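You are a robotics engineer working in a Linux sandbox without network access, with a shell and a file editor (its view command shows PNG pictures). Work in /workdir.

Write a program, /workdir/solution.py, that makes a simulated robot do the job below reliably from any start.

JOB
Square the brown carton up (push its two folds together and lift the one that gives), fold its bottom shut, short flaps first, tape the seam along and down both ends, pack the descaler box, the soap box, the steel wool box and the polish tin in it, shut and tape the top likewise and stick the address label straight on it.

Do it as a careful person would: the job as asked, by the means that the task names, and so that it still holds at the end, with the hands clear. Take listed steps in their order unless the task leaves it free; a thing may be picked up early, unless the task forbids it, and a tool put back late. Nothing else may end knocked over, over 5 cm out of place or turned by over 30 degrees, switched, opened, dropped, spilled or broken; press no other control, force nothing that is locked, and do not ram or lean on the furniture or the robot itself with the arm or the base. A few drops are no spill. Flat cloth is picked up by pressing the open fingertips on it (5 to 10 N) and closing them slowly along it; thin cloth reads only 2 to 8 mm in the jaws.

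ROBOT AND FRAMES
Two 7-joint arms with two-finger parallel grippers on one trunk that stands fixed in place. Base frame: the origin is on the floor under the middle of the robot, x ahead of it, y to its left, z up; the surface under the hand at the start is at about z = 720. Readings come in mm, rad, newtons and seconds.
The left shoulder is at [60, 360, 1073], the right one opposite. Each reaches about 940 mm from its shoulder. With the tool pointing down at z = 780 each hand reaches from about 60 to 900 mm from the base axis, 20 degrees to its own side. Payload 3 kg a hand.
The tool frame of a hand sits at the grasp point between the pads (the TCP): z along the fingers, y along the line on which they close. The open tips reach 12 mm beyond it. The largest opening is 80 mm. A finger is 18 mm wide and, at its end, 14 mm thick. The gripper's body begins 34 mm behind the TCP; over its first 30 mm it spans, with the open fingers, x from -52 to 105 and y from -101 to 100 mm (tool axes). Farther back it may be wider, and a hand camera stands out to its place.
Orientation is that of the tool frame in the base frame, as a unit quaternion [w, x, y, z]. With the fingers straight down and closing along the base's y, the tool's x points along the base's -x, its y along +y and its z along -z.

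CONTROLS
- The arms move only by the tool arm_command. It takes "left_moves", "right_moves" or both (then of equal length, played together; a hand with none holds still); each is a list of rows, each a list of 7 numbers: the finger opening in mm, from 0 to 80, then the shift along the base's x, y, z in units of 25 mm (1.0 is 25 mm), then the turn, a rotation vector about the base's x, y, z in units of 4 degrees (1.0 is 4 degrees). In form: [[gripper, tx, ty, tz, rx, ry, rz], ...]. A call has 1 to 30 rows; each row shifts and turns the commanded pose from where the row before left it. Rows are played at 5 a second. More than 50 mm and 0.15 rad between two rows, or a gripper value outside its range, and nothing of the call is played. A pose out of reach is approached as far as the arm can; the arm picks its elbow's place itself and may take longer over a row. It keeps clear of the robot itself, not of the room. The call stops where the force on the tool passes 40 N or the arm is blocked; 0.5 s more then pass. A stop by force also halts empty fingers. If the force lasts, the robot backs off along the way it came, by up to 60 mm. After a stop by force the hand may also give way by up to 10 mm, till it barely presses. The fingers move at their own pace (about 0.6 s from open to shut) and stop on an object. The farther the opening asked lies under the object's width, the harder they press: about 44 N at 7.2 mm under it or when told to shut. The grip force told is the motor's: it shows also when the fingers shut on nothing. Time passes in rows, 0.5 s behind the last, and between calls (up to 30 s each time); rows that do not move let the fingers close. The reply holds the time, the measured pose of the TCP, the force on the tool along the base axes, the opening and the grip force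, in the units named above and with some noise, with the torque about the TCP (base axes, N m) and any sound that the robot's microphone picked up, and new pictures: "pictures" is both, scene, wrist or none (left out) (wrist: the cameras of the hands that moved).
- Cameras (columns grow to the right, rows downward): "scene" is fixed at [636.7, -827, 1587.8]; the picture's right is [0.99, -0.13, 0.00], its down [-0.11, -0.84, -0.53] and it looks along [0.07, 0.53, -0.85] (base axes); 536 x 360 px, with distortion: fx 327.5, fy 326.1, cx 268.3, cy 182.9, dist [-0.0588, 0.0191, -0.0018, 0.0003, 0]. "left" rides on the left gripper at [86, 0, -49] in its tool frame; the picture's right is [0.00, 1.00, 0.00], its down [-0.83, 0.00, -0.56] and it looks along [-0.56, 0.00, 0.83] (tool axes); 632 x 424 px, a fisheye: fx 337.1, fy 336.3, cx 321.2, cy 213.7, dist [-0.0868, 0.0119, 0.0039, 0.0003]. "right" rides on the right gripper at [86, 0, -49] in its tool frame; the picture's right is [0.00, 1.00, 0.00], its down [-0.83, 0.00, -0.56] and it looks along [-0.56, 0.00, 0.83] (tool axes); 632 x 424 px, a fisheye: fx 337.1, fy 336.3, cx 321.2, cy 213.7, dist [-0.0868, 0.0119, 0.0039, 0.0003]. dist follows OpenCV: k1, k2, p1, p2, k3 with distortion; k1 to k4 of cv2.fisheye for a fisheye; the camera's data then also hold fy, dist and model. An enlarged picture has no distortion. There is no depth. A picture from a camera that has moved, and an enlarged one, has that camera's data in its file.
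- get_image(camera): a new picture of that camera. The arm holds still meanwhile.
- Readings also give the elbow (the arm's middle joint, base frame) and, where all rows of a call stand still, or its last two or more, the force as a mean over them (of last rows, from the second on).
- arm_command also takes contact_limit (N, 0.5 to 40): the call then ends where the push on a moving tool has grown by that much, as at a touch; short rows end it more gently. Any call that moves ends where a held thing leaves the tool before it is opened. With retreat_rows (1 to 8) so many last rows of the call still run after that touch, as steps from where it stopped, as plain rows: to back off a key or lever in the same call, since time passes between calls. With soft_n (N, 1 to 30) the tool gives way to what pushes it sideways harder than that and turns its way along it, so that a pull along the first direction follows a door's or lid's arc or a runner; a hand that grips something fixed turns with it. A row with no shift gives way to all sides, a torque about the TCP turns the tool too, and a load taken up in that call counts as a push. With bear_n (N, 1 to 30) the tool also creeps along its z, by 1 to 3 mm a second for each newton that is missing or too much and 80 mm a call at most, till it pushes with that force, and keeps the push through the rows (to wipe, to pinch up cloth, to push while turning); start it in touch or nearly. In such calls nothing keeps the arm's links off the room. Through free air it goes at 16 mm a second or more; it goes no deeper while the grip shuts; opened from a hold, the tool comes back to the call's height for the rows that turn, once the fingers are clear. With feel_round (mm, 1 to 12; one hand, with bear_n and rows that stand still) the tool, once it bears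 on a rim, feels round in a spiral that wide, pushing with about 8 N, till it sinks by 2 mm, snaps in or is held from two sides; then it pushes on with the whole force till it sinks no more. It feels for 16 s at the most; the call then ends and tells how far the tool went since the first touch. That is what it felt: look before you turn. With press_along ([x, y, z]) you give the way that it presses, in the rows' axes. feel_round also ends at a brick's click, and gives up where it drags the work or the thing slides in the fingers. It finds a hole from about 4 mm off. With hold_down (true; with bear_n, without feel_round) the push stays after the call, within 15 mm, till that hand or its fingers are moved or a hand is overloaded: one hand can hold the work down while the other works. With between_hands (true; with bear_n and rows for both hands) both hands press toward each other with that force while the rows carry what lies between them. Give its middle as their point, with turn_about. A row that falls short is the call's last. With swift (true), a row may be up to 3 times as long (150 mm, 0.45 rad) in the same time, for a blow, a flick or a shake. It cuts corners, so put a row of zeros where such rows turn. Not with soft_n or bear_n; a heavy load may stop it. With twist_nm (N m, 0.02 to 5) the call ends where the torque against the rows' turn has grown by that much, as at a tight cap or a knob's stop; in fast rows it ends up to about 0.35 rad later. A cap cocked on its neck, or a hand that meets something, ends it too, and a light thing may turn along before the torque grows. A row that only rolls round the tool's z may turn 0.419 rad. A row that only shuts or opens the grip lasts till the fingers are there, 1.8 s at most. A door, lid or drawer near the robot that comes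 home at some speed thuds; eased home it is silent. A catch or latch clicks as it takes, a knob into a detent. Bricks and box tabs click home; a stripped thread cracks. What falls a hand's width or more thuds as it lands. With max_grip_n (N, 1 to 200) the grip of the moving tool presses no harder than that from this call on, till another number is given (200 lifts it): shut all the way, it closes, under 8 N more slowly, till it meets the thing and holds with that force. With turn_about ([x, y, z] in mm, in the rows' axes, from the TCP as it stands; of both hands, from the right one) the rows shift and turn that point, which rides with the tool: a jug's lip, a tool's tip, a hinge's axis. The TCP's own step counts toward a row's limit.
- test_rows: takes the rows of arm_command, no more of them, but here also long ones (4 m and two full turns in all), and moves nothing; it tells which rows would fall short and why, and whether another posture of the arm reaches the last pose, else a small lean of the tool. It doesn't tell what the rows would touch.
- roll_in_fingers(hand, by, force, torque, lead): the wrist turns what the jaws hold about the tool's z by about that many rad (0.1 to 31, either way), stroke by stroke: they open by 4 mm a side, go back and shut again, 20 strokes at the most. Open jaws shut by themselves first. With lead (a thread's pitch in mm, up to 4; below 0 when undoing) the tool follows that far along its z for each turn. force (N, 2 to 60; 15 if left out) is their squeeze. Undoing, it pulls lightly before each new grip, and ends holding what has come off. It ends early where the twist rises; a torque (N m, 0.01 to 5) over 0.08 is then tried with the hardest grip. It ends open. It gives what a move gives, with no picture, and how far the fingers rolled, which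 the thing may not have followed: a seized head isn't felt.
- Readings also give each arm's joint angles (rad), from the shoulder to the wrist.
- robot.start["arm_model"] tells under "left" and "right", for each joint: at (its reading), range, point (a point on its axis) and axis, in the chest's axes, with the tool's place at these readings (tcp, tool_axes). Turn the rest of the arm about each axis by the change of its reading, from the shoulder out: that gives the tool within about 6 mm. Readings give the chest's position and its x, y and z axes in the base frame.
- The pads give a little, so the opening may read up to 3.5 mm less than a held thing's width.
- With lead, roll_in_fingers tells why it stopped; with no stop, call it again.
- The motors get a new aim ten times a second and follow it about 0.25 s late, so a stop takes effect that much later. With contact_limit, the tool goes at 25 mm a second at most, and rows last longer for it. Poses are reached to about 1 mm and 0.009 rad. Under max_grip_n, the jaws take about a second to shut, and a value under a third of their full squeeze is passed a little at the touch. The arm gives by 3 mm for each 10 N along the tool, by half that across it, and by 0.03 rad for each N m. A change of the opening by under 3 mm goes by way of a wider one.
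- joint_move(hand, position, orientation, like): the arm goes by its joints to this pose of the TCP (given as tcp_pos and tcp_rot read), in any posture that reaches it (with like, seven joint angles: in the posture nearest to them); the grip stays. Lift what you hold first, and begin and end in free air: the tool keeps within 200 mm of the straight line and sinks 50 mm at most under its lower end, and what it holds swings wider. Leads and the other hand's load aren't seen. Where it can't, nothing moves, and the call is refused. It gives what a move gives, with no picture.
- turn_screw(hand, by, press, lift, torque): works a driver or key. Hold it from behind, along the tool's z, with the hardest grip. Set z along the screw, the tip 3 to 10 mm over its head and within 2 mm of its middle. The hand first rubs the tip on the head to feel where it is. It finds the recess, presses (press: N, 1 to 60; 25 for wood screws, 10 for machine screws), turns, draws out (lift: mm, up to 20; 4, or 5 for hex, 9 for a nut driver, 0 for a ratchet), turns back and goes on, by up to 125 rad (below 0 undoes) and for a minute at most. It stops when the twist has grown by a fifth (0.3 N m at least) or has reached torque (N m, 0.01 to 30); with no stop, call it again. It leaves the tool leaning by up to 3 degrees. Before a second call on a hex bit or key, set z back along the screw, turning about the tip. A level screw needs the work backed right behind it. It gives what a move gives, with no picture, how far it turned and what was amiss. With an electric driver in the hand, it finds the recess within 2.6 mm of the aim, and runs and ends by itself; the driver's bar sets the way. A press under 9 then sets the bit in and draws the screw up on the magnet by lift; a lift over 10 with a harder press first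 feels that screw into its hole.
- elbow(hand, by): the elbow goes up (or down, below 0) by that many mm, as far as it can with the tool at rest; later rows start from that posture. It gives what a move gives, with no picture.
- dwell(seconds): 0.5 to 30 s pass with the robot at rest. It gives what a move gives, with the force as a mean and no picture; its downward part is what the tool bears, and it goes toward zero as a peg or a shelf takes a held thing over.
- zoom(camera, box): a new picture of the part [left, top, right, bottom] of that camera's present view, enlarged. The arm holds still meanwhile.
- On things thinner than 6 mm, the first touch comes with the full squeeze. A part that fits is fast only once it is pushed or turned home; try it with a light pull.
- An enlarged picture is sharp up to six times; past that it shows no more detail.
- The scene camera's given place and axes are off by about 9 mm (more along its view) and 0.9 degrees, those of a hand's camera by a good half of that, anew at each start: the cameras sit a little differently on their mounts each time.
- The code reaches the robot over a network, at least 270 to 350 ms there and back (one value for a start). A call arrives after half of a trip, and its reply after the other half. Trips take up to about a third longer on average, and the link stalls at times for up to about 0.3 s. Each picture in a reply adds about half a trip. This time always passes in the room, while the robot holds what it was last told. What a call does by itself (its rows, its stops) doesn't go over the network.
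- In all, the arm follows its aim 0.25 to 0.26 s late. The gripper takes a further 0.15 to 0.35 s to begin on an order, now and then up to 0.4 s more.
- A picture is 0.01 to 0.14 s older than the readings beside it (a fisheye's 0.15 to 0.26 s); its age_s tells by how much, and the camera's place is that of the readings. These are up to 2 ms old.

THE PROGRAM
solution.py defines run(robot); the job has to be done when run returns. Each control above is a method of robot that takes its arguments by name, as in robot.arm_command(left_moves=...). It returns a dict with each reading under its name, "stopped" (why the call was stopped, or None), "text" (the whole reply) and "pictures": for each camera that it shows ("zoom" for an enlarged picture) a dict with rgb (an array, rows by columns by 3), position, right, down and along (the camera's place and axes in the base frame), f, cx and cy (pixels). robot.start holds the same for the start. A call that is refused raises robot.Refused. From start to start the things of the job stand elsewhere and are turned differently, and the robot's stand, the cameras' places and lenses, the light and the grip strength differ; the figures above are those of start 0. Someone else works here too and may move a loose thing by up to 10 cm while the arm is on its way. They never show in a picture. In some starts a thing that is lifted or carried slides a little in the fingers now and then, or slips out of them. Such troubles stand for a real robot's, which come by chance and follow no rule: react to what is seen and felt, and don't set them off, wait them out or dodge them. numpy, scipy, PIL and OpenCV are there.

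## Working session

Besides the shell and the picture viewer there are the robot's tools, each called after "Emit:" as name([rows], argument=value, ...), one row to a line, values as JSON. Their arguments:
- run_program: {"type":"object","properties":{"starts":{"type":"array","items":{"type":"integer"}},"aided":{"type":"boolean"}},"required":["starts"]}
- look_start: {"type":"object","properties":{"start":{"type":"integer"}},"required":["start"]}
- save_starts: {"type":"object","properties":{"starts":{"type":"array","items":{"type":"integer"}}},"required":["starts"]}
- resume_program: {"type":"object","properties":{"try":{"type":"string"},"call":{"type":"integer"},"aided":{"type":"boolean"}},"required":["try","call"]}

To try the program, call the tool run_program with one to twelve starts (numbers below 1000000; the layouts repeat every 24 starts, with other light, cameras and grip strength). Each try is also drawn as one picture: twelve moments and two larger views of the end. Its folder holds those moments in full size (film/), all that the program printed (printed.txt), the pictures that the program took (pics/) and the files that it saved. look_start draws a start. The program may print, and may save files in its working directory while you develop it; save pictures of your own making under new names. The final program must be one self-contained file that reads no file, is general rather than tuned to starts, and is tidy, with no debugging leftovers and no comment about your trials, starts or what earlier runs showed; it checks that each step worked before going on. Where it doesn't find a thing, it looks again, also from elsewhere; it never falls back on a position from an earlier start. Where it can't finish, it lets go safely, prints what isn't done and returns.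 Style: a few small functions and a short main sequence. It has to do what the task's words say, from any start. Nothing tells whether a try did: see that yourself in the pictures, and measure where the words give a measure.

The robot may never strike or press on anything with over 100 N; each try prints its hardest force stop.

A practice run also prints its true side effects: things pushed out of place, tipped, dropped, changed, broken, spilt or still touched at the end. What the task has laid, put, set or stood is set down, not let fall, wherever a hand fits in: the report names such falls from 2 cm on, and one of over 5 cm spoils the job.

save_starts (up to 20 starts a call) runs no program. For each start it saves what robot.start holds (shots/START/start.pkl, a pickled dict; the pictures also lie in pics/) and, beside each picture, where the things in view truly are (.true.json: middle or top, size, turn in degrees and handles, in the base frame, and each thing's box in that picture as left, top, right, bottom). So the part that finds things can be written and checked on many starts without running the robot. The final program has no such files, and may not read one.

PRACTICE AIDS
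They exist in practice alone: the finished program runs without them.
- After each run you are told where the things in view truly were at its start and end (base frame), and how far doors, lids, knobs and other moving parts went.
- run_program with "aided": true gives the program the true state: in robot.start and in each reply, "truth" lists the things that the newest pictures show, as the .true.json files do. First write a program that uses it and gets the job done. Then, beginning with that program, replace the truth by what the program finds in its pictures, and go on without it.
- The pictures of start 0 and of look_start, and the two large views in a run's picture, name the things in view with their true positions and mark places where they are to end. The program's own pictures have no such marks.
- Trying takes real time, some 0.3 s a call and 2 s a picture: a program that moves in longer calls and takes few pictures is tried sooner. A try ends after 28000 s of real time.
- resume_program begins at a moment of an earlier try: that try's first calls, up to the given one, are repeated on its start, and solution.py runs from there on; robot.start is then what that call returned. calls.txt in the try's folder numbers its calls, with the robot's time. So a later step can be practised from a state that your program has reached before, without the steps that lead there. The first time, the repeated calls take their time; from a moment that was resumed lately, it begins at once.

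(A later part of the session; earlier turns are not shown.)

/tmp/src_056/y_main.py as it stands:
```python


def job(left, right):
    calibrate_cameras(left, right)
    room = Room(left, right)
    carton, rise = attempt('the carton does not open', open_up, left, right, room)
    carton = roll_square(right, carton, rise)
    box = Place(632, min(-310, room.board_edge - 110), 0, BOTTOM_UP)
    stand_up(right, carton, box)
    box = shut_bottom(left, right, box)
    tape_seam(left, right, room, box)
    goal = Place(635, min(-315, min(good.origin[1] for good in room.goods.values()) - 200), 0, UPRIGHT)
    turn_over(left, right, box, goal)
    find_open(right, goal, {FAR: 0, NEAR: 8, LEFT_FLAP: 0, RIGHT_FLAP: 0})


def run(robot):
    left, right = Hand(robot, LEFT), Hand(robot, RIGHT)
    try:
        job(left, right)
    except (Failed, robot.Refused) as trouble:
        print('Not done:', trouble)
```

```bash
cd /workdir && cat src/e_square.py src/f_flaps.py
```

```text
# ---------------------------------------------------------------- looking round

def overhead(x, y, z=1100, heading=0, tilt=15):
    """A pose from which the camera looks down past the fingers."""
    return vec(x, y, z), rot(Z, heading) @ rot(Y, tilt) @ DOWN


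def seek(hand, what, lines, guess, reach, turn, least, poses):
    """Looks for a thing from one pose after another, and farther afield each time, till it shows clearly."""
    for pose in poses:
        view = hand.look(*pose)
        for more in (0, 1):
            found = fit([view], lines, guess, reach + 100 * more, turn + 30 * more)
            if found.score >= least:
                return found
    raise Failed(f'{what} was not found')


def calibrate_cameras(left, right):
    """Takes pictures of the table from several sides to learn how the hands' cameras sit."""
    stops = [(overhead(640, 60), overhead(640, -350)), (overhead(600, 200, 1030, 0, 0), overhead(620, -600)),
             (overhead(700, 130, 1050, -90, 0), overhead(700, -420, 1050, 90, 0)),
             (overhead(660, 60, 1000, 0, 0), overhead(640, -420, 1000, 0, 0)),
             (overhead(680, 100, 1050, 90, 0), overhead(700, -330, 1050, -90, 0))]
    play({hand: [(np.maximum(hand.aim[0], (-np.inf, -np.inf, 1020)), None, 80)] for hand in (left, right)})
    pictures = []
    for at_left, at_right in stops:
        play({left: [(*at_left, 80)], right: [(*at_right, 80)]}, tail=2, pictures='wrist')
        pictures.append(left.readings['pictures'])
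    for hand in (left, right):
        hand.mount = calibrate([taken[hand.name] for taken in pictures])


def find_gun(right, guess=Place(725, -690, 8), reach=110, turn=30):
    poses = [overhead(620 + dx, guess.origin[1] + 60 + dy, 1080) for dx, dy in ((0, 0), (-50, -60), (40, 60))]
    return seek(right, 'the tape gun', TAPE_GUN, guess, reach, turn, 0.5, poses)


def find_label(hand, guess, reach, turn):
    poses = [overhead(guess.origin[0] - 200 + dx, guess.origin[1] + 60 * hand.side + dy, 1020, -15 * hand.side, 0)
             for dx, dy in ((0, 0), (-40, -50), (-40, 50))]
    return seek(hand, 'the address label', LABEL, guess, reach, turn, 0.5, poses)


class Room:
    """Where the carton and the things round it were last seen."""

    def __init__(self, left, right):
        poses = [overhead(640, 60), overhead(600, 160)]
        self.basket = seek(left, 'the basket', BASKET, Place(800, 280, 0), 110, 6, 0.4, poses)
        self.basket_edge = min(self.basket(x, -144, 0)[1] for x in (-249, 249))
        self.board, self.goods = None, {}
        self.find_goods(left, GOODS)
        middle = np.mean([good.origin for good in self.goods.values()], 0)
        self.board = seek(left, 'the board', BOARD, Place(*middle[:2], 0), 40, 90, 0.4, poses)
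        self.board_edge = min(self.board(x, y, 0)[1] for x in (-110, 110) for y in (-85, 85))
        self.label = find_label(left, Place(880, 20, 0, LABEL_HEIGHT), 120, 35)
        park(left)
        self.gun = find_gun(right)
        self.carton, self.rise = find_flat(right, Place(710, -290, 0), 120, 32)

    def floor(self, point):
        """The height of the board or the table under a point."""
        return BOARD_TOP if not self.board or (np.abs(self.board.local(point)[:2]) < (110, 85)).all() else TABLE

    def workplace(self, height):
        """Where both hands can work on the standing carton."""
        return Place(635, min(-310, self.board_edge - 110), 0, height)

    def find_good(self, view, name):
        """Looks for a good by its colour, then fits its shape."""
        spot, size = spot_good(view, name, Place(0, 0, 0, BOARD_TOP), (520, 850), (-330, self.basket_edge - 5)), GOODS[name][0]
        if spot is not None:
            good = fit([view], good_lines(size), Place(*spot[:2], 0, self.floor(spot)), 45, 0 if size[0] == size[1] else 90)
            return good if good.score > 0.4 else None

    def find_goods(self, hand, names):
        missing = set(names)
        for x, y in ((600, 0), (560, -80), (640, -40), (580, -160)):
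            view = hand.look(*overhead(x, y, 1040))
            found = {name: self.find_good(view, name) for name in missing}
            self.goods.update({name: good for name, good in found.items() if good})
            missing = {name for name in missing if not found[name]}
            if not missing:
                return
        raise Failed(f'the {min(missing)} was not found')


def park(left):
    left.move(vec(480, 260, 1080), DOWN)


# ---------------------------------------------------------------- squaring the carton up

def find_flat(right, guess, reach, turn, rises=(2,)):
    """The carton that is not yet square, and the angle at which its short walls rise."""
    for dx, dy in ((0, 0), (40, -70), (-40, 70)):
        view = right.look(*overhead(620 + dx, guess.origin[1] - 85 + dy))
        for more in (0, 1):
            found = {rise: fit([view], flat_carton(rise), guess, reach + 100 * more, turn + 30 * more) for rise in rises}
            rise = max(found, key=lambda angle: found[angle].score)
            if found[rise].score > 0.38:
                return found[rise], rise
    raise Failed('the flat carton was not found')


def draw_near(right, room):
    """Slides the flat carton to the table's edge, between the board and the tape gun.

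    It turns when it is drawn by one end."""
    least, most = room.gun(34, 8, 0)[1] + 369, room.board_edge - 145
    spare = min(10, (most - least) / 2)
    goal = Place(606, np.clip(-250, least + spare, most - spare), 0)
    for _ in range(10):
        carton = room.carton
        way = goal(0, -170, 0) - carton(0, -170, 0)
        if (np.abs(way[:2]) < (6, 8)).all() and abs(carton.yaw) < 4.5:
            return
        y, axes = -85, carton.axes
        if abs(carton.yaw) > 3.5:
            y, axes = max((70, -240), key=lambda end: np.linalg.norm(goal(0, end, 0) - carton(0, end, 0))), goal.axes
            way = goal(0, y, 0) - carton(0, y, 0)
        right.move(carton(0, y, 70 + 170 * sin(room.rise)), carton.axes @ CAMERA_LEFT, 70)
        right.move(carton(0, y, 32), step=15)
        right.move(bear_n=6, tail=6)
        right.move(right.aim[0] + 1.06 * way + 2.5 * unit(way), axes @ CAMERA_LEFT, step=12, bear_n=6)
        right.shift(70 * Z)
        room.carton, room.rise = find_flat(right, Place(*(carton.origin + way)[:2], carton.yaw / 2), 50, 6 + abs(carton.yaw) / 2,
                                           {2, room.rise})
    raise Failed('the flat carton does not slide to the edge')


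def push_folds(left, right, carton):
    """Pushes the two folds together and lifts the right one as it gives."""
    lean = np.interp(carton.origin[1], (-380, -320), (15, 0))
    inward = carton.axes[:, 1]
    for height, options in ((125, {}), (12, {'tail': 2}), (0, {'step': 3, 'tail': 1, 'contact_limit': 6})):
        play({left: [(carton(0, 135, 14.5 + 13 * sin(lean) + height), carton.axes @ rot(Y, -lean) @ CAMERA_LEFT, 0)],
              right: [(carton(0, -314, 16.5 + height), carton.axes @ CAMERA_LEFT, 0)]}, **options)
    left.shift(-16 * inward)
    right.touch(30 * inward, 10)
    for _ in range(5):
        force = -right.read('contact_force') @ inward
        if force > 33:
            break
        more = inward * min((35 - force) / 2.3, 7)
        play({left: [(left.aim[0] - more, None, 0)], right: [(right.aim[0] + more, None, 0)]}, step=2, tail=3)
    start = right.aim[0]

    def fold(angle, slack):
        return start + inward * (170 * (1 - cos(angle)) - slack) + Z * 170 * (sin(angle) - 0.035), None, 0
    right.follow([fold(a, 0) for a in np.arange(2.5, 8, 0.5)], tail=2)
    right.follow([fold(a, np.interp(a, (8, 12, 40), (0, 14, 20))) for a in np.r_[9:14, 14:49:2]], tail=3)
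    right.wait(8)
    right.follow([fold(a, np.interp(a, (20, 48), (36, 20))) for a in range(46, 15, -3)])
    play({hand: [(hand.aim[0] + inward * 9 * hand.side, None, 0), (vec(*hand.aim[0][:2], 950), None, 0)]
          for hand in (left, right)})
    park(left)


def roll_square(right, carton, rise):
    """Pinches a short flap and turns its wall well past upright, so that the carton stays square."""
    def pinch(angle, shift=(0, 0), depth=17, gap=0):
        outward = rot(X, -angle) @ -Y
        return carton(*(vec(depth - 137 + shift[0], shift[1] - 121, 2.5) + 50 * outward)), carton.axes @ tool(X, outward), gap

    position, axes, _ = pinch(rise, depth=-18)
    right.move(vec(560, position[1] - 60, 1000), DOWN, 16)
    right.jump(position + 150 * Z, axes, [-1.85, 0.7, 1.05, 2.91, 2.36, 1.22, 0.77])
    right.move(position, axes, tail=2)
    right.move(*pinch(rise, gap=16), step=12)
    if not right.grip(1.5, 5):
        raise Stopped('the flap was not caught')
    right.follow([pinch(a, (0, np.interp(a, (20, 90), (0, -50)))) for a in np.linspace(rise, 133, 26)])
    right.wait(16)
    right.follow([pinch(a, (0, -50)) for a in np.linspace(133, 89, 10)])
    right.move(*pinch(89, (45, -80)), step=15)
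    right.release(25)
    right.follow([(right.aim[0] + offset, None, 25) for offset in (vec(-45, 0, 0), vec(-60, 0, 60))])
    return Place(*carton(45, -80, 0)[:2], carton.yaw)


def make_square(left, right, room):
    """Opens the carton if it is still flat, and rolls it square if it has opened."""
    if room.rise is None:
        room.carton, room.rise = find_flat(right, room.carton, 60, 8, (2, 12, 22, 37, 52, 67, 82))
    if room.rise < 30:
        draw_near(right, room)
    carton, rise, room.rise = room.carton, room.rise, None
    if rise < 10:
        push_folds(left, right, carton)
        carton, rise = find_flat(right, Place(*carton(0, -25, 0)[:2], carton.yaw), 30, 6, range(2, 33, 5))
    room.carton = roll_square(right, carton, rise) if rise > 10 else carton
    return rise > 10


def find_lying(left, guess):
    poses = [overhead(x, guess.origin[1] + dy, 1100, -90, -10) for x, dy in ((600, 330), (540, 280), (640, 400))]
    carton = seek(left, 'the squared carton', lying_carton(0), guess, 15, 6, 0.3, poses)
    park(left)
    return carton


def stand_up(left, right, room):
    """Takes the lying carton by its upper long flap and stands it on its top flaps."""
    carton, goal = find_lying(left, room.carton), room.workplace(BOTTOM_UP)
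    fingers = rot(Z, 30) @ carton.axes[:, 0]
    grasp, axes = carton(-123, 0, 175), tool(fingers, np.cross(Z, fingers))
    right.jump(grasp - 60 * fingers, axes, [-0.6, 0.3, 0.1, 2.7, 2.1, 1.5, -1.5])
    right.move(gap=40, tail=1)
    right.move(grasp, axes, step=15)
    if not right.grip(1.5, 5):
        raise Stopped('the flap was not caught')
    start, end = grasp + vec(10, 0, 50), goal(8, 85, 1003 - BOTTOM_UP)
    right.follow([(start + (end - start) * t + Z * 60 * sin(180 * t), rot(Z, 90 * t) @ rot(Y, 90 * t) @ rot(Z, -carton.yaw * t) @ axes, 0)
                  for t in np.linspace(0, 1, 22)], tail=2)
    right.touch(-40 * Z)
    right.release(30)
    right.shift(120 * Z)
    room.carton = goal
    return True


def square_up(left, right, room):
    attempt('the carton does not open', make_square, left, right, room, tries=4)
    attempt('the carton was not stood up', stand_up, left, right, room)


# ---------------------------------------------------------------- the flaps

def find_open(right, guess, angles, side=1):
    """The standing carton and the angles of its flaps, given roughly how they stand; the camera is on one side of it."""
    for dx, dy in ((0, 0), (-40, -40), (30, 30)):
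        view = right.look(*overhead(*guess(dx, dy, 255), guess.yaw - 90 * side, 8 if right.load else 20))
        for more in (0, 1):
            box, found = fit([view], skewed(open_carton(angles), guess), guess, 25 + 100 * more, 8 + 25 * more), dict(angles)
            for flap in (FAR, NEAR):
                tried = np.arange(-15, 115, 1.5)
                pose = np.array([[*box.origin[:2], box.yaw, box.origin[2]]])
                found[flap] = tried[np.argmax([match([view], skewed(flap_lines(flap, a), box), pose, count=80)[0] for a in tried])]
            box = fit([view], skewed(open_carton(found), box), box, 5, 2)
            if box.score > 0.3:
                return box, found
    raise Failed('the carton was not found')


def draw_in(right, room, box, angles):
    """Draws the open carton by its right flap to where both hands can work on it."""
    goal = room.workplace(box.origin[2])
    for _ in range(3):
        if box.near(goal, 20, 6) and box.origin[1] > min(-335, goal.origin[1] - 8):
            return box, angles
        right.move(box(0, -86.5, 125), box.axes @ DOWN, 36)
        if not right.touch(-50 * Z) and right.grip(1.5, 5):
            right.move(goal(0, -86.5, 75), DOWN, step=8, tail=2)
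        right.release(36)
        right.shift(80 * Z)
        box, angles = find_open(right, goal, angles)
    raise Failed('the carton does not come to its place')


def arc(radius, angle):
    return vec(radius * sin(angle), radius * cos(angle))


def fold_short(right, box, flap, start):
    """Draws a short flap in by its edge with the shut fingers; it springs back half of the way."""
    def tip(inward, height):
        return box(flap[0] * (121.5 - inward), -26.5, height + 12), box.axes @ CAMERA_LEFT, 0

    def edge(angle):
        inward, height = arc(85, angle) if angle <= 90 else arc(71, angle) + vec(14, 0)
        return tip(inward, height + np.interp(angle - start, (10, 35, 80), (-2.5, 0, 1.75)))
    right.move(*tip(*arc(85, start) + vec(0, 14)))
    right.touch(-18 * Z)
    right.follow([edge(a) for a in np.linspace(start, 108, 21)], tail=2, brushing=True)
    right.follow([edge(a) for a in np.linspace(100, 45, 7)] + [(edge(45)[0] + 25 * Z, None, 0)], brushing=True)


def crease_short(right, box, flap):
    """Squeezes a short flap against the inside of its wall, after which it stays level."""
    def inner(inward, height, gap=80):
        return box(flap[0] * (121.5 - inward + gap / 2), -26.5, height + 12), box.axes @ CAMERA_LEFT, gap

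    def face(angle):
        return inner(*(arc(76, angle) - vec(14, 0) if angle <= 90 else arc(62, angle)) + vec(0, 1.75))
    right.move(*inner(45, 85), tail=2)
    right.follow([face(a) for a in np.linspace(50, 133, 12)], tail=1, brushing=True)
    right.follow([inner(45, -40.5, gap) for gap in (72, 64, 56, 50)], tail=2, brushing=True)
    right.follow([inner(gap - 1.75, -40.5, gap) for gap in (46, 40, 34, 28, 22)], tail=1, brushing=True)
    right.wait(5)
    right.follow([inner(gap - 1.75, -40.5, gap) for gap in (27, 34, 40, 47)] + [inner(45, -40.5, gap) for gap in (58, 69, 80)],
                 tail=1, brushing=True)
    right.follow([face(a) for a in np.linspace(133, 80, 6)] + [inner(60, 100)], brushing=True)


def level_short(right, box, angles, flap, least=88):
    """Works on a short flap till it stays folded in by the least angle."""
    for _ in range(5):
        if angles[flap] >= least:
            return box, angles
        if angles[flap] < 35:
            fold_short(right, box, flap, angles[flap])
        else:
            crease_short(right, box, flap)
        box, angles = find_open(right, box, {**angles, flap: 57 if angles[flap] < 35 else 94})
    raise Failed('a short flap does not stay down')


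def on_long(box, hand, x, angle, off=0):
    """The pose in which a hand's shut fingers lie on the outside of the long flap on its side."""
    radius, tilt = (78, 50) if hand.side > 0 else (72, 45)
    inward = -hand.side * Y
    fingers, camera = inward * sin(tilt) - Z * cos(tilt), hand.side * (inward * cos(tilt) + Z * sin(tilt))
    up, out = inward * sin(angle) + Z * cos(angle), Z * sin(angle) - inward * cos(angle)
    corner = 9 if angle + tilt < 90 else -9
    point = vec(x, 0, 3.5) - 86.5 * inward + (radius - 9 + corner) * up + (1.75 + off) * out
    return box(*(point - 12 * fingers - corner * hand.side * camera)), box.axes @ tool(fingers, camera), 0


def left_beside(left, box, x):
    position, axes, _ = on_long(box, left, x, 0, 60)
    left.move(gap=0)
    left.jump(position + vec(0, 100, 120), axes, [0.48, 0.75, 0.32, 1.46, 1.08, 0.57, 1.4])


def right_beside(right, box, x):
    position, axes, _ = on_long(box, right, x, 0, 60)
    right.move(box(x, -170, 200), box.axes @ DOWN, 0)
    right.follow([(position + 70 * Z, axes, 0), (position, axes, 0)])


def fold_long(box, places):
    """Folds long flaps down; places tells for each hand where along the seam it does so."""
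    play({hand: [on_long(box, hand, x, 0, off) for off in (60, 25)] for hand, x in places.items()})
    play({hand: [on_long(box, hand, x, a) for a in range(-10, 91, 5)] for hand, x in places.items()}, tail=2, brushing=True)


def press_at(left, box, x, y, force=16):
    """Moves the left hand's fingers to a spot on the shut flaps and presses there."""
    left.shift(22 * Z, tail=1, brushing=True)
    left.move(box(x, y, 42), step=25, brushing=True)
    left.touch(-25 * Z)
    left.bear(force, tail=6)


def lift_off(left):
    left.follow([(left.aim[0] + offset, None, 0) for offset in (vec(0, 0, 30), vec(0, 200, 150))], brushing=True)


def take_over(left, right, box):
    """Leaves both long flaps to the left hand, which presses on the seam."""
    right.bear(14, tail=6)
    press_at(left, box, -30, 3)
    right.follow([(right.aim[0] + offset, None, 0) for offset in (vec(0, -10, 30), vec(0, -130, 110))])


def shut_bottom(left, right, room):
    box, angles = draw_in(right, room, *find_open(right, room.carton, UNFOLDED))
    for flap in (FAR, NEAR, FAR):
        box, angles = level_short(right, box, angles, flap)
    room.carton = box = draw_in(right, room, box, angles)[0]
    right_beside(right, box, 15)
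    left_beside(left, box, -15)
    fold_long(box, {left: -15, right: 15})
    take_over(left, right, box)


def shut_top(left, right, room):
    """The goods keep the far flap from being creased, so the right hand holds it till a long flap lies on it."""
    box, angles = draw_in(right, room, *find_open(right, room.carton, UNFOLDED))
    box, angles = level_short(right, box, angles, NEAR)
    box, angles = level_short(right, box, angles, FAR, 35)
    room.carton = box = draw_in(right, room, box, angles)[0]
    left_beside(left, box, -45)
    axes = box.axes @ rot(X, 20) @ CAMERA_LEFT
    path = [box(135.5 - 58 * sin(a), -13, 58 * cos(a) + 4.75) - 12 * axes[:, 2] for a in range(45, 96, 7)]
    right.follow([(position, axes, 0) for position in [path[0] + 60 * Z] + path], tail=2, brushing=True)
    fold_long(box, {left: -45})
    left.bear(12, tail=6)
    right.follow([(right.aim[0] + offset, None, 0) for offset in (vec(0, -12, 40), vec(30, -42, 140))])
    right_beside(right, box, 40)
    fold_long(box, {right: 40})
    take_over(left, right, box)
```

```bash
cd /workdir && cat src/g_tape.py src/h_pack.py
```

```text
# ---------------------------------------------------------------- the tape

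GUN_GRIP, ROLLER = vec(-52, -17, 31), vec(141.5, -50.5, 29)


def take_gun(right, room):
    room.gun = find_gun(right, room.gun, 20, 10)
    right.move(room.gun(*GUN_GRIP) + 50 * Z, room.gun.axes @ DOWN, 56)
    if right.touch(-50 * Z, 6) or not right.grip(19, 25):
        right.release(60)
    right.shift(200 * Z)
    return right.load


def return_gun(right, room):
    right.move(room.gun(*GUN_GRIP) + 150 * Z, room.gun.axes @ DOWN)
    right.shift(-120 * Z, tail=1)
    right.touch(-40 * Z)
    right.release(56)
    right.shift(200 * Z)


def with_roller(box, x, z, slope):
    """The hand's pose with the gun's roller at a point in the plane of the seam and its handle at a slope."""
    axes = box.axes @ rot(Y, slope) @ rot(X, 90)
    return box(x, 0, z) + axes @ (GUN_GRIP - ROLLER), axes @ DOWN, 0


def roller(right, box):
    position, axes = right.pose()
    return box.local(position - axes @ DOWN.T @ (GUN_GRIP - ROLLER))


def tape_far_end(right, box):
    """Sets the tape on the far wall and rolls it up and over the edge."""
    along = box.axes[:, 0]
    position, axes, _ = with_roller(box, 170, 50, 50)
    right.move(position + vec(-60, -180, 0), axes)
    right.follow([with_roller(box, *at) for at in ((170, 50, 50), (165, 0, 65), (150, -55, 85))], tail=2)
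    right.touch(-25 * along)
    right.bear(5, -along, tail=3)
    right.bear(5, -along, Z * (-2 - roller(right, box)[2]), step=6)
    radius = roller(right, box)[0] - 121.25
    right.follow([with_roller(box, 121 + radius * cos(a), 3 + 14 * sin(a), 85 - a / 6) for a in range(15, 91, 15)]
                 + [with_roller(box, 108, 17, 68)], tail=2)
    right.bear(8, tail=4)


def tape_near_end(right, box):
    """Rolls the tape over the near edge and down the wall, and cuts it."""
    along = box.axes[:, 0]
    x, _, z = roller(right, box)
    right.follow([with_roller(box, x, z, slope) for slope in range(64, 39, -4)], tail=1)
    right.bear(6, tail=6)
    z = roller(right, box)[2]
    right.follow([with_roller(box, -121 - 13 * sin(a), z - 14 + 13 * cos(a), 40 - a / 6) for a in range(0, 91, 15)]
                 + [with_roller(box, -134, z - 22, 25)], tail=2)
    right.bear(5, along, tail=6)
    right.bear(5, along, Z * (-58 - roller(right, box)[2]), step=6)
    x = roller(right, box)[0]
    right.follow([with_roller(box, x, -58, slope) for slope in range(28, 53, 3)], tail=2)
    right.follow([with_roller(box, x - 30, -50, 55), with_roller(box, -170, 60, 50)])


def run_gun(left, right, box):
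    """Tells whether tape was heard to come off the roll all the way, and to be cut only at the end."""
    right.heard = ''
    tape_far_end(right, box)
    if 'rip' not in right.heard or 'snap' in right.heard:
        return False
    press_at(left, box, -30, 76)
    right.heard = ''
    right.bear(8, offset=box.axes[:, 0] * (-109 - roller(right, box)[0]), step=8)
    if right.heard.count('rip') < 3 or 'snap' in right.heard:
        return False
    tape_near_end(right, box)
    return 'snap' in right.heard


def lay_tape(left, right, room):
    """Lays one strip with the gun, which goes back to its place whatever comes of it."""
    box = room.carton
    if not take_gun(right, room):
        return False
    try:
        return run_gun(left, right, box)
    except Stopped:
        return False
    finally:
        position, axes, _ = with_roller(box, -100, 80, 50)
        right.shift(Z * max(65 - roller(right, box)[2], 0), step=20)
        right.move(position - 150 * Y, axes, tail=1)
        right.aim = right.pose()
        return_gun(right, room)


def find_shut(right, guess):
    poses = [overhead(*guess(dx, dy, 240), guess.yaw - 90, 20) for dx, dy in ((0, 0), (-40, -40), (30, 30))]
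    return seek(right, 'the taped carton', skewed(SHUT_CARTON, guess), guess, 20, 8, 0.3, poses)


def tape_seam(left, right, room):
    """Tapes the seam that the left hand holds, and sees that the flaps then stay shut by themselves."""
    attempt('the tape does not take', lay_tape, left, right, room, tries=4)
    lift_off(left)
    room.carton = find_shut(right, room.carton)


# ---------------------------------------------------------------- turning the carton over

def pinch_leg(left, right, room):
    """Pinches the right top flap from the near end, while the left hand keeps the carton from sliding."""
    box = room.carton
    axes, grasp = box.axes @ tool(X, Z), box(-107, -86.5, 744 - BOTTOM_UP)
    way = [vec(560, -680, 950), vec(460, -600, 850), grasp + vec(-60, -20, 26), grasp - 40 * box.axes[:, 0]]
    right.move(vec(620, -680, 1000), DOWN, 32)
    press_at(left, box, -30, 0, 20)
    right.jump(way[0], axes, [-1.8, 1.0, 0.9, 2.7, 2.3, 1.16, -0.63])
    right.follow([(position, axes, 32) for position in way[1:]], tail=2)
    right.move(grasp, step=6, tail=1)
    right.grip(1.5, 5)
    lift_off(left)
    if not right.load:
        right.release(32)
        right.follow([(position, axes, 32) for position in way[::-1]], brushing=True)
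        right.go_home(vec(600, -680, 1050))
        room.carton = find_shut(right, box)
    return right.load


def turn_over(left, right, room):
    """Rolls the carton over onto its taped bottom, far enough from the goods for the hand to get at them."""
    attempt('a top flap was not caught', pinch_leg, left, right, room)
    left.go_home(vec(480, 260, 1080))
    box, (start, axes) = room.carton, right.aim
    nearest = min(good.origin[1] for name, good in room.goods.items() if 'box' in name)
    room.carton = Place(635, min(-315, nearest - 203, room.board_edge - 110), 0, UPRIGHT)
    start, end = start + 30 * Z, room.carton(-113, 86.5, 907 - UPRIGHT)
    right.follow([(start + (end - start) * t + Z * 40 * sin(180 * t), rot(Z, -box.yaw * t) @ rot(box.axes[:, 0], 180 * t) @ axes, 0)
                  for t in np.linspace(0, 1, 29)], tail=2)
    right.touch(-40 * Z)
    right.release(16)
    right.shift(-50 * X, step=8)
    start = right.aim[0]
    right.follow([(start + vec(0, -175, 15) * t, rot(X, 180 - 180 * t) @ tool(X, Z), 16) for t in np.linspace(0, 1, 7)]
                 + [(vec(465, -620, 900), None, 16), (vec(560, -680, 950), None, 16)])
    right.go_home(vec(600, -680, 1050))
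    room.carton = find_open(right, room.carton, UNFOLDED)[0]


# ---------------------------------------------------------------- packing

# For each good: where the fingertips hold it (along it, over its foot), the tool's pitch, and the fingers' place and axes
# in the carton. The near end stays empty, because the near flap is creased into it.
PACKING = {'steel wool box': (7, 25, 0, vec(19, 26.5, -92), CAMERA_RIGHT),
           'polish tin': (0, 16, -10, vec(4, -41, -94.5), rot(Y, 6) @ rot(X, -10) @ CAMERA_LEFT),
           'soap box': (10, 16, 0, vec(2, 26.5, -94.5), rot(Y, 3) @ CAMERA_RIGHT),
           'descaler box': (5, 30, 0, vec(2, 26.5, -62.5), CAMERA_RIGHT)}


def block(xs, ys, zs):
    return np.array(list(itertools.product(np.linspace(*xs, 5), np.linspace(*ys, 11), zs)))


def hand_shape(gap):
    """Points on the fingertips, the fingers' links, the hand's body and its camera, in the tool's frame."""
    half = np.vstack([block((-9, 9), (gap / 2, gap / 2 + 14), [12]), block((-9, 9), (gap / 2, gap / 2 + 37), [-28]),
                      block((-22, 22), (0, 101), [-34, -108]), block((70, 105), (0, 45), [-50, -88]),
                      block((-52, -28), (0, 30), [-50, -88])])
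    return np.vstack([half, half * (1, -1, 1)])


def obstacles(room, but):
    """The things on the table as (place, half length, half width, top)."""
    feeder = Place(*room.label(14, 0, 0)[:2], room.label.yaw)
    return [(room.basket, 250, 145, BASKET_TOP), (feeder, 72, 60, LABEL_HEIGHT + 1), (room.carton, 128, 90, UPRIGHT + 90)] + [
        (good, GOODS[name][0][0] / 2, GOODS[name][0][1] / 2, good.origin[2] + GOODS[name][0][2])
        for name, good in room.goods.items() if name != but]


def clearance(points, things):
    return min(np.c_[np.abs(place.local(points)[:, :2]) - (length, width), points[:, 2] - top].max(1).min()
               for place, length, width, top in things)


class Hold:
    """A way to hold a good: turned about the upright, rolled about its length and pitched about the closing line."""

    def __init__(self, hand, name, turn, height, roll, pitch):
        offset, best_height, best_pitch = PACKING[name][:3]
        self.hand, self.turn, self.height, self.gap = hand, turn, height, GOODS[name][0][1] + 14
        self.axes = rot(Z, turn) @ rot(X, roll) @ rot(Y, best_pitch + pitch) @ DOWN
        self.tip, self.shape = rot(Z, turn) @ vec(-offset, 0, height), hand_shape(self.gap)
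        self.fits_in = hand.side < 0 and np.hypot(roll, pitch) < 9 and height >= best_height
        self.cost = 100 * (not self.fits_in) + abs(roll) * height / 12 + abs(pitch) / 2 + abs(height - best_height) / 3 + abs(turn) / 60

    def pose(self, good):
        axes = good.axes @ self.axes
        return good(*self.tip) - 12 * axes[:, 2], axes

    def free(self, good, things):
        position, axes = self.pose(good)
        if abs(wrap(good.yaw + self.turn)) > 115 or not self.hand.reaches(position, axes):
            return False
        points = position + self.shape @ axes.T
        return points[:, 2].min() > good.origin[2] + 0.5 and clearance(points, things) > 2.5


def holds(left, right, name):
    """The ways to hold a good, the best first."""
    length, width, height = GOODS[name][0]
    turns = range(-90, 91, 30) if length == width else (0, 180)
    ways = itertools.product((right, left), [name], turns, {16, PACKING[name][1], height - 14},
                             (0, -6, 6, -12, 12, -18, 18), (0, -6, 6, -15, 15, -25, 25))
    return sorted((Hold(*way) for way in ways), key=lambda hold: hold.cost)


def free_spot(room, name, hold, direct):
    """The nearest place to which a good can be brought in one hold and from which it can be packed in another."""
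    good, things, (length, width, _) = room.goods[name], obstacles(room, name), GOODS[name][0]
    foot = block((-length / 2 - 6, length / 2 + 6), (-width / 2 - 6, width / 2 + 6), [0])
    spots = [Place(x, y, good.yaw + turn, room.floor(vec(x, y, 0)))
             for x in range(575, 780, 12) for y in range(-200, 120, 12) for turn in (0, -30, 30, -60, 60)]
    for spot in sorted(spots, key=lambda spot: np.linalg.norm(spot.origin - good.origin) + abs(spot.yaw - good.yaw)):
        points = spot.origin + foot @ spot.axes.T
        if clearance(points, things) < 4 or len({room.floor(point) for point in points}) > 1 or not hold.free(spot, things):
            continue
        nearby = [Place(*(spot.origin[:2] + off), spot.yaw, spot.origin[2]) for off in vec((6, 6), (-6, -6))]
        if all(any(way.free(place, things) for way in direct) for place in nearby):
            return spot


def plan_pick(left, right, room, name):
    """How to hold a good, and where to put it first if it cannot go into the carton in that hold."""
    ways, things = holds(left, right, name), obstacles(room, name)
    free = [hold for hold in ways if hold.free(room.goods[name], things)]
    if free and free[0].fits_in:
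        return free[0], None
    for hold in free[:12]:
        spot = free_spot(room, name, hold, [way for way in ways if way.fits_in and way.cost < 6])
        if spot:
            return hold, spot
    raise Failed(f'there is no room to take hold of the {name}')


def pick(room, name, hold):
    """Takes a good, provided that a close look shows it still in its place."""
    hand, good = hold.hand, room.goods[name]
    position, axes = hold.pose(good)
    hand.move(vec(*position[:2] - 0.05 * (position[:2] - (60, 360 * hand.side)), 1000), axes, 80)
    seen = room.find_good(hand.look(position + 115 * Z), name)
    if seen:
        seen = Place(*seen.origin[:2], good.yaw + wrap(seen.yaw - good.yaw, 180), seen.origin[2])
    if seen and seen.near(good, 10, 10):
        room.goods[name] = seen
        position, axes = hold.pose(seen)
        hand.move(position + 50 * Z, axes, hold.gap, tail=2)
        if hand.touch(-50 * Z, 5, 5) or not hand.grip(25, hold.gap - 3, 30):
            hand.release(hold.gap)
        hand.shift(70 * Z, step=20)
    return hand.load


def put_down(hold, spot):
    hand, (position, axes) = hold.hand, hold.pose(spot)
    hand.follow([(position + Z * height, axes, 0) for height in (75, 20)], step=20)
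    hand.touch(-28 * Z, 3)
    hand.release(hold.gap)
    hand.shift(80 * Z, step=20)


def inside(box, x, y, z, axes, gap):
    """The pose with the fingertips at a point in the carton."""
    return box(x, y, z) - 12 * box.axes @ axes[:, 2], box.axes @ axes, gap


def lower_in(right, room, name, hold):
    """Lowers the held good into the carton and lets it go, unless it meets something on the way."""
    (x, y, floor), axes = PACKING[name][3:]
    room.carton = box = find_open(right, room.carton, UNFOLDED, -np.sign(y))[0]
    way = [(min(x, 8), 0.6 * y, hold.height + 104), (min(x, 8), 0.6 * y, hold.height + 70), (min(x, 8), y, 55),
           (min(x, 8), y, 15), (x, y, -10)]
    right.move(*inside(box, *way[0], axes, 0), tail=2)
    right.follow([inside(box, *at, axes, 0) for at in way[1:] + [(x, y, floor + hold.height - 8)]], step=6, contact_limit=4)
    tips = box.local(right.aim[0])[2] - 12
    if tips < floor + hold.height + 14:
        right.release(right.read('opening') + 9)
        if name == 'steel wool box':
            push_to_far_end(right, box)
    right.follow([inside(box, *at, axes, None) for at in way[::-1] if at[2] > tips] + [inside(box, 0, 0, 230, axes, None)],
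                 step=20, brushing=True)
    return not right.load


def push_to_far_end(right, box):
    """The hand is too wide to reach the carton's end, so the fingers push the good there as they open."""
    def tip(x, z, lean, gap):
        return inside(box, x, 26.5, z, rot(Y, lean) @ CAMERA_RIGHT, gap)
    right.follow([tip(14, -35, 0, None), tip(0, -35, 0, 0), tip(-22, -35, 10, 0)], step=15, tail=2, brushing=True)
    right.move(*tip(-22, -64, 10, 0), step=5, contact_limit=3)
    right.follow([tip(12, -64, 0, gap) for gap in range(0, 71, 10)], step=5, tail=3, brushing=True)
    right.move(*tip(6, -60, 0, 60), tail=1, brushing=True)


def is_packed(right, room, name):
    """Whether a good shows in the carton."""
    box = room.carton
    view = right.look(*overhead(*box(0, 0, 255), box.yaw - 90 * np.sign(right.aim[1][1, 0]), 15))
    return spot_good(view, name, Place(*box.origin[:2], box.yaw, box.origin[2] + PACKING[name][3][2]), (-115, 115), (-80, 80)) is not None


def pack(left, right, room, name):
    """Packs one good, by way of a better place on the table if the right hand cannot take it straight."""
    room.find_goods(right, room.goods)
    hold, spot = plan_pick(left, right, room, name)
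    if spot:
        if hold.hand is left:
            right.move(vec(560, -400, 1080), DOWN)
        if pick(room, name, hold):
            put_down(hold, spot)
        hold.hand.rise(1000)
        park(left)
        return False
    if not pick(room, name, hold):
        right.rise(1000)
        return False
    right.rise(990, step=30)
    heading = wrap(room.goods[name].yaw + hold.turn) + 90 * np.sign(PACKING[name][3][1])
    right.move(*overhead(620, (right.aim[0][1] + room.carton.origin[1]) / 2, 1040, heading / 2, 0))
    if not any(lower_in(right, room, name, hold) for _ in range(3)):
        right.move(axes=DOWN)
        right.move(hold.pose(room.goods[name])[0] + 220 * Z, hold.pose(room.goods[name])[1])
        put_down(hold, room.goods[name])
        raise Failed(f'the {name} does not go into the carton')
    return is_packed(right, room, name)


def pack_goods(left, right, room):
    for name in PACKING:
        attempt(f'the {name} was not packed', pack, left, right, room, name, tries=6)
        del room.goods[name]
```

```bash
cd /workdir && cat src/i_label.py src/y_main.py dev/z_dev.py
```

```text
# ---------------------------------------------------------------- the label

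def label_pinch(frame, x, y, z, pitch, swing, gap=0):
    """The pose with the fingertips at a point, pointing ahead and down and swung sideways in the label's plane."""
    axes = frame.axes @ tool(vec(cos(pitch), 0, -sin(pitch)), -Y) @ rot(Y, -swing)
    return frame(x, y, z) - 12 * axes[:, 2], axes, gap


def brightness(view, label):
    return np.nanmedian(view.colours(patch(label, (-20, 45), (-28, 28), 0)))


def peel_label(left, right, room):
    """Pinches the label's free end and peels it off the feeder, which then shows dark."""
    room.label = label = find_label(right, room.label, 15, 8)
    before = brightness(right.view, label)
    room.swing = next((a for a in (0, 8, 16) if right.reaches(*label_pinch(label, -30, 10, 15, 40, a)[:2])), 24)

    def tip(x, z, gap=0):
        return label_pinch(label, x, 0, z, 40, room.swing, gap)
    right.move(vec(660, -220, 1040), DOWN, 40)
    right.jump(vec(700, -200, 1000), tip(0, 0)[1], [0.3, 0.88, -0.02, 1.4, -1.42, 0.36, 0.18])
    right.follow([tip(-103, 90, 40), tip(-83, 6, 40)], tail=2)
    right.move(*tip(-43, 4, 40), step=8, tail=2)
    right.follow([tip(-43 + 5 * t, 4 + 11.5 * t, 40 - 40 * t) for t in np.arange(1, 9) / 8], tail=5, max_grip_n=200)
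    right.follow([tip(-48, 30), tip(-68, 70)], step=6, brushing=True)
    right.move(*tip(-108, 140), step=15, tail=1, brushing=True)
    if brightness(right.look(), label) < 0.6 * before:
        return True
    right.release(40)
    right.go_home(vec(660, -220, 1040))
    return False


def lay_label(right, room):
    """Lets the label's hanging end down on the left top flap and lays the rest of it behind."""
    def tip(x, z, pitch, gap=0):
        return label_pinch(room.carton, x, 42, z + 6.5, pitch, room.swing, gap)
    right.follow([tip(0, 150, 50), tip(-5, 110, 50)], step=25, tail=2, brushing=True)
    right.follow([tip(-5, 85, 50), tip(-20, 65, 52), tip(-33, 45, 55), tip(-40, 25, 55)], step=6, tail=2, brushing=True)
    right.follow([tip(-40, 25, 55, gap) for gap in (4, 8, 12)], tail=3, brushing=True)
    right.follow([tip(-80, 24, 55, 12), tip(-95, 60, 55, 12)], step=4, brushing=True)
    right.move(*tip(-60, 200, 55, 12))
    right.go_home(room.carton(0, 0, 240))


def find_laid_label(right, box):
    poses = [overhead(*box(dx, dy, 200), box.yaw - 90, 20) for dx, dy in ((0, 20), (-40, -20), (30, 40))]
    return seek(right, 'the label on the carton', LABEL, Place(*box(0, 42, 0)[:2], box.yaw, box.origin[2] + 7), 25, 12, 0.4, poses)


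def stick_label(left, right, room):
    left.go_home(vec(480, 260, 1080))
    attempt('the label does not come off the feeder', peel_label, left, right, room)
    lay_label(right, room)
    label = find_laid_label(right, room.carton)
    for x in (44, 15, -15, -44):
        right.move(label(x, 0, 28), label.axes @ DOWN, 30, tail=1)
        right.touch(-26 * Z, 7, 3)
        right.shift(18 * Z)
    right.shift(100 * Z)
    box = find_shut(right, room.carton)
    if abs(find_laid_label(right, box).yaw - box.yaw) > 8:
        raise Failed('the label is not straight')


# ---------------------------------------------------------------- the job

STEPS = (('square the carton up', square_up), ('fold the bottom shut', shut_bottom), ('tape the bottom', tape_seam),
         ('turn the carton over', turn_over), ('pack the goods', pack_goods), ('fold the top shut', shut_top),
         ('tape the top', tape_seam), ('stick the label on', stick_label))


def run(robot):
    left, right = Hand(robot, LEFT), Hand(robot, RIGHT)
    to_do = list(STEPS)
    try:
        calibrate_cameras(left, right)
        room = Room(left, right)
        while to_do:
            to_do[0][1](left, right, room)
            del to_do[0]
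    except (Failed, robot.Refused) as trouble:
        print(f'Stopped: {trouble}. Not done:', ', '.join(what for what, _ in to_do))
        for hand in (right, left):
            with contextlib.suppress(Failed, robot.Refused):
                hand.withdraw()


# ======== development only
import pickle, sys, time, traceback
np.set_printoptions(precision=1, suppress=True, linewidth=220)
LOG = open('log.txt', 'w', buffering=1)
def log(*a): print(*a, file=LOG)
class Spy:
    def __init__(s, robot):
        s.r, s.start, s.Refused, s.n, s.truth, s.fresh, s.looks = robot, robot.start, robot.Refused, 0, {}, {}, []
        s.aided = 'truth' in robot.start
    def __getattr__(s, name):
        def call(**k):
            st = [f for f in traceback.extract_stack() if f.filename.endswith('solution.py')]
            where = [f for f in st if f.name not in ('call', 'play', 'follow', 'move', 'shift', 'run', 'job', 'touch', 'bear', 'grip', 'jump', 'wait', 'look', 'rise', '<lambda>', 'attempt', 'spied', 'seek', 'scene', 'release', 'go_home', '<genexpr>')]
            tag = '/'.join(f.name for f in where[-2:]) + (':%d' % where[-1].lineno if where else '')
            try: r = getattr(s.r, name)(**k)
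            except Exception as e: log('REFUSED', tag, name, e); raise
            s.n += 1
            if r.get('pictures') and 'truth' in r: s.fresh = {t['name']: t for t in r['truth']}; s.truth.update(s.fresh)
            hs = [h for h in (LEFT, RIGHT) if h + '_moves' in k or k.get('hand') == h]
            ex = [t for t in r['text'].split('\n') if t and not t.startswith(('clock', 'left_', 'right_', 'chest', 'stopped')) and 'so far' not in t and 'allow a turn' not in t and 'picture' not in t.lower()]
            o = ' '.join(f"{h[0]}{np.round(r[h+'_tcp_pos']).astype(int).tolist()} F{np.round(r[h+'_contact_force']).astype(int).tolist()} M{np.round(r[h+'_moment'],1).tolist()} g{r[h+'_opening']}" + (f" q{np.round(r[h+'_joint angles'],1).tolist()}" if name == 'joint_move' or ex else '') for h in hs).replace(', ', ',')
            stop = r.get('stopped') and ('touch' if 'as was asked' in r['stopped'] else 'STOP ' + r['stopped'][11:100])
            if name != 'get_image' or 'heard' in r['text']: log(s.n, '%.0fs' % r.get('clock', 0), tag, 'J' if name == 'joint_move' else 'B' if 'bear_n' in k else '', o, stop or '', 'TXT %s' % [e[:170] for e in ex] if ex else '')
            s.last = r
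            return r
        return call
    def scene(s):
        if not s.aided: return {}
        T = dict(s.fresh); s.get_image(camera='scene'); T.update(s.fresh); return T
def brief(T):
    c = T.get('brown carton')
    o = {n[13:].replace(' flap', '').replace('bottom', 'B').replace('top', 'T').replace(' ', ''): round(t['now']) for n, t in T.items() if 'now' in t and 'carton' in n and abs(t['now']) > 2 and ('wall' not in n or 'back' in n)}
    return f"{c and (c['centre'], c['yaw'], c['tilt'])} {o}"
def true_box(T, z):
    c = T['brown carton']; skew = T.get('brown carton back wall', {'now': 92})['now'] - 90
    up = z < 850
    p = vec(*c['centre']) + rot(Z, c['yaw']) @ vec(1.5 * skew, -86.5 if up else 86.5, 0)
    return Place(p[0], p[1], c['yaw'], z, 1)
def show(p): return f'({p.origin[0]:.1f},{p.origin[1]:.1f}/{p.yaw:.1f} s{p.score:.2f})'
def diff(p, q, per=360): return f'ERR({p.origin[0]-q.origin[0]:.1f},{p.origin[1]-q.origin[1]:.1f}/{wrap(p.yaw-q.yaw,per):.1f})'
_look = Hand.look
def look(self, *a):
    v = _look(self, *a); S.view = (S.n, self.name, self.mount); S.truth_at_look = dict(S.fresh); return v
Hand.look = look
def keep(name, T, a):
    S.looks.append((name, getattr(S, 'view', None), T, [x for x in a if isinstance(x, (dict, str)) and 'Place' not in repr(x)], [(*x.origin, x.yaw) for x in a if isinstance(x, Place)])); pickle.dump(S.looks, open('looks.pkl', 'wb'))
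def spy(name, after, scene=True):
    f = globals()[name]
    def spied(*a, **k):
        miss = None
        try: r = f(*a, **k)
        except Failed as e: log('   MISS', name, e); r = None; miss = e
        T = S.scene() if scene else dict(S.fresh); keep(name, T, a)
        try: r2 = after(r, T, *a)
        except KeyError as e: r2 = None; S.aided and log('   no truth', name, e)
        if r2 is not None: log('   OVERRIDDEN'); return r2
        if miss: raise miss
        return r
    globals()[name] = spied
def judge(r, t, per=360):
    if r: log('      ', diff(r, t, per))
    return t if not r or np.linalg.norm((r.origin - t.origin)[:2]) > 9 or abs(wrap(r.yaw - t.yaw, per)) > 5 else None
def _flat(r, T, *a):
    log('   flat', r and (show(r[0]), r[1]), brief(T)); c = T['brown carton']; r and judge(r[0], Place(*c['centre'][:2], c['yaw'] + 90))
def _lying(r, T, *a):
    log('   lying', r and show(r), brief(T)); c = T['brown carton']; return judge(r, Place(*c['centre'][:2], c['yaw'] + 90))
def _gun(r, T, *a):
    log('   gun', r and show(r)); c = T['blue tape gun']; judge(r, Place(*c['centre'][:2], c['yaw']))
def _label(r, T, *a):
    c = T.get('address label'); log('   label', r and show(r), c and (c['centre'], c['yaw'], c['tilt'], c['foot_top_z'])); c = T['address label']
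    return judge(r, Place(*c['centre'][:2], c['yaw'] + 90, c['centre'][2]))
def _state(r, T, *a): log('   state', r if isinstance(r, (bool, np.bool_)) else '', brief(T), [(n, T[n]['centre'], T[n].get('yaw'), T[n].get('tilt')) for n in ('blue tape gun',) if n in T])
def _open(r, T, right, guess, angles, *a):
    log('   box', r and (show(r[0]), [float(v) for v in r[1].values()][:2]), brief(T))
    t = true_box(T, guess.origin[2]); up = guess.origin[2] < 850; k = 'top' if up else 'bottom'
    A = {fl: T.get(f'brown carton {n} {k} flap', {'now': angles[fl]})['now'] for fl, n in ((FAR, 'right'), (NEAR, 'left'))}
    if judge(r and r[0], t) or max(abs(r[1][f] - A[f]) for f in A) > 12: return t, {**angles, **A}
def _shut(r, T, right, guess):
    log('   shut', r and show(r), brief(T)); return judge(r, true_box(T, guess.origin[2]))
def _goods(r, T, *a):
    room = next(x for x in a if isinstance(x, Room)); b = room.carton
    log('   goods', r, [(n[:4], np.round(b.local(vec(*T[n]['centre']))).tolist(), T[n].get('yaw'), T[n].get('tilt')) for n in GOODS if n in T and abs(b.local(vec(*T[n]['centre']))[1]) < 100])
def _plan(r, T, *a):
    if r: h, spot = r; log('   plan', a[3], h.hand.name, h.turn, h.height, np.round(h.axes[:, 2], 2).tolist(), spot and show(spot))
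def _picked(r, T, room, name, hold):
    p, R = hold.hand.pose(); t = T[name]; log('   in hand', r, R.T @ (vec(*t['centre']) - p), t['tilt'], 'want', hold.axes.T @ (vec(0, 0, GOODS[name][0][2] / 2) - hold.tip) + (0, 0, 12))
_fg = Room.find_good
def find_good(self, view, name):
    r = _fg(self, view, name); t = S.fresh.get(name); keep('good', dict(S.fresh), [name])
    log('   good', name, r and show(r), r and t and diff(r, Place(*t['centre'][:2], t['yaw'] if 'box' in name else 0), 180)); return r
Room.find_good = find_good
_br = brightness
def brightness(v, l): r = _br(v, l); log('   brightness', r); return r
def _held(r, T, right, *a):
    right.look(); keep('held', dict(S.fresh), a); p, R = right.pose(); t = S.fresh['blue tape gun']; log('   gun in hand', DOWN @ R.T @ (vec(*t['centre']) - p) + GUN_GRIP)
for n, f, sc in (('find_flat', _flat, 0), ('find_gun', _gun, 0), ('find_lying', _lying, 1), ('find_label', _label, 0), ('find_laid_label', _label, 1), ('find_open', _open, 1), ('find_shut', _shut, 1), ('take_over', _state, 1),
                 ('take_gun', _held, 0), ('tape_far_end', _held, 0), ('tape_near_end', _held, 0), ('lay_tape', _state, 1), ('is_packed', _goods, 0), ('plan_pick', _plan, 0), ('pick', _picked, 1)): spy(n, f, sc)
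_run = run
def run(robot):
    global S
    S = Spy(robot)
    try: _run(S)
    except Exception: log(traceback.format_exc()); print(traceback.format_exc()[-100:])
    try: log('END', S.n, brief(S.scene()))
    except Exception: pass
```

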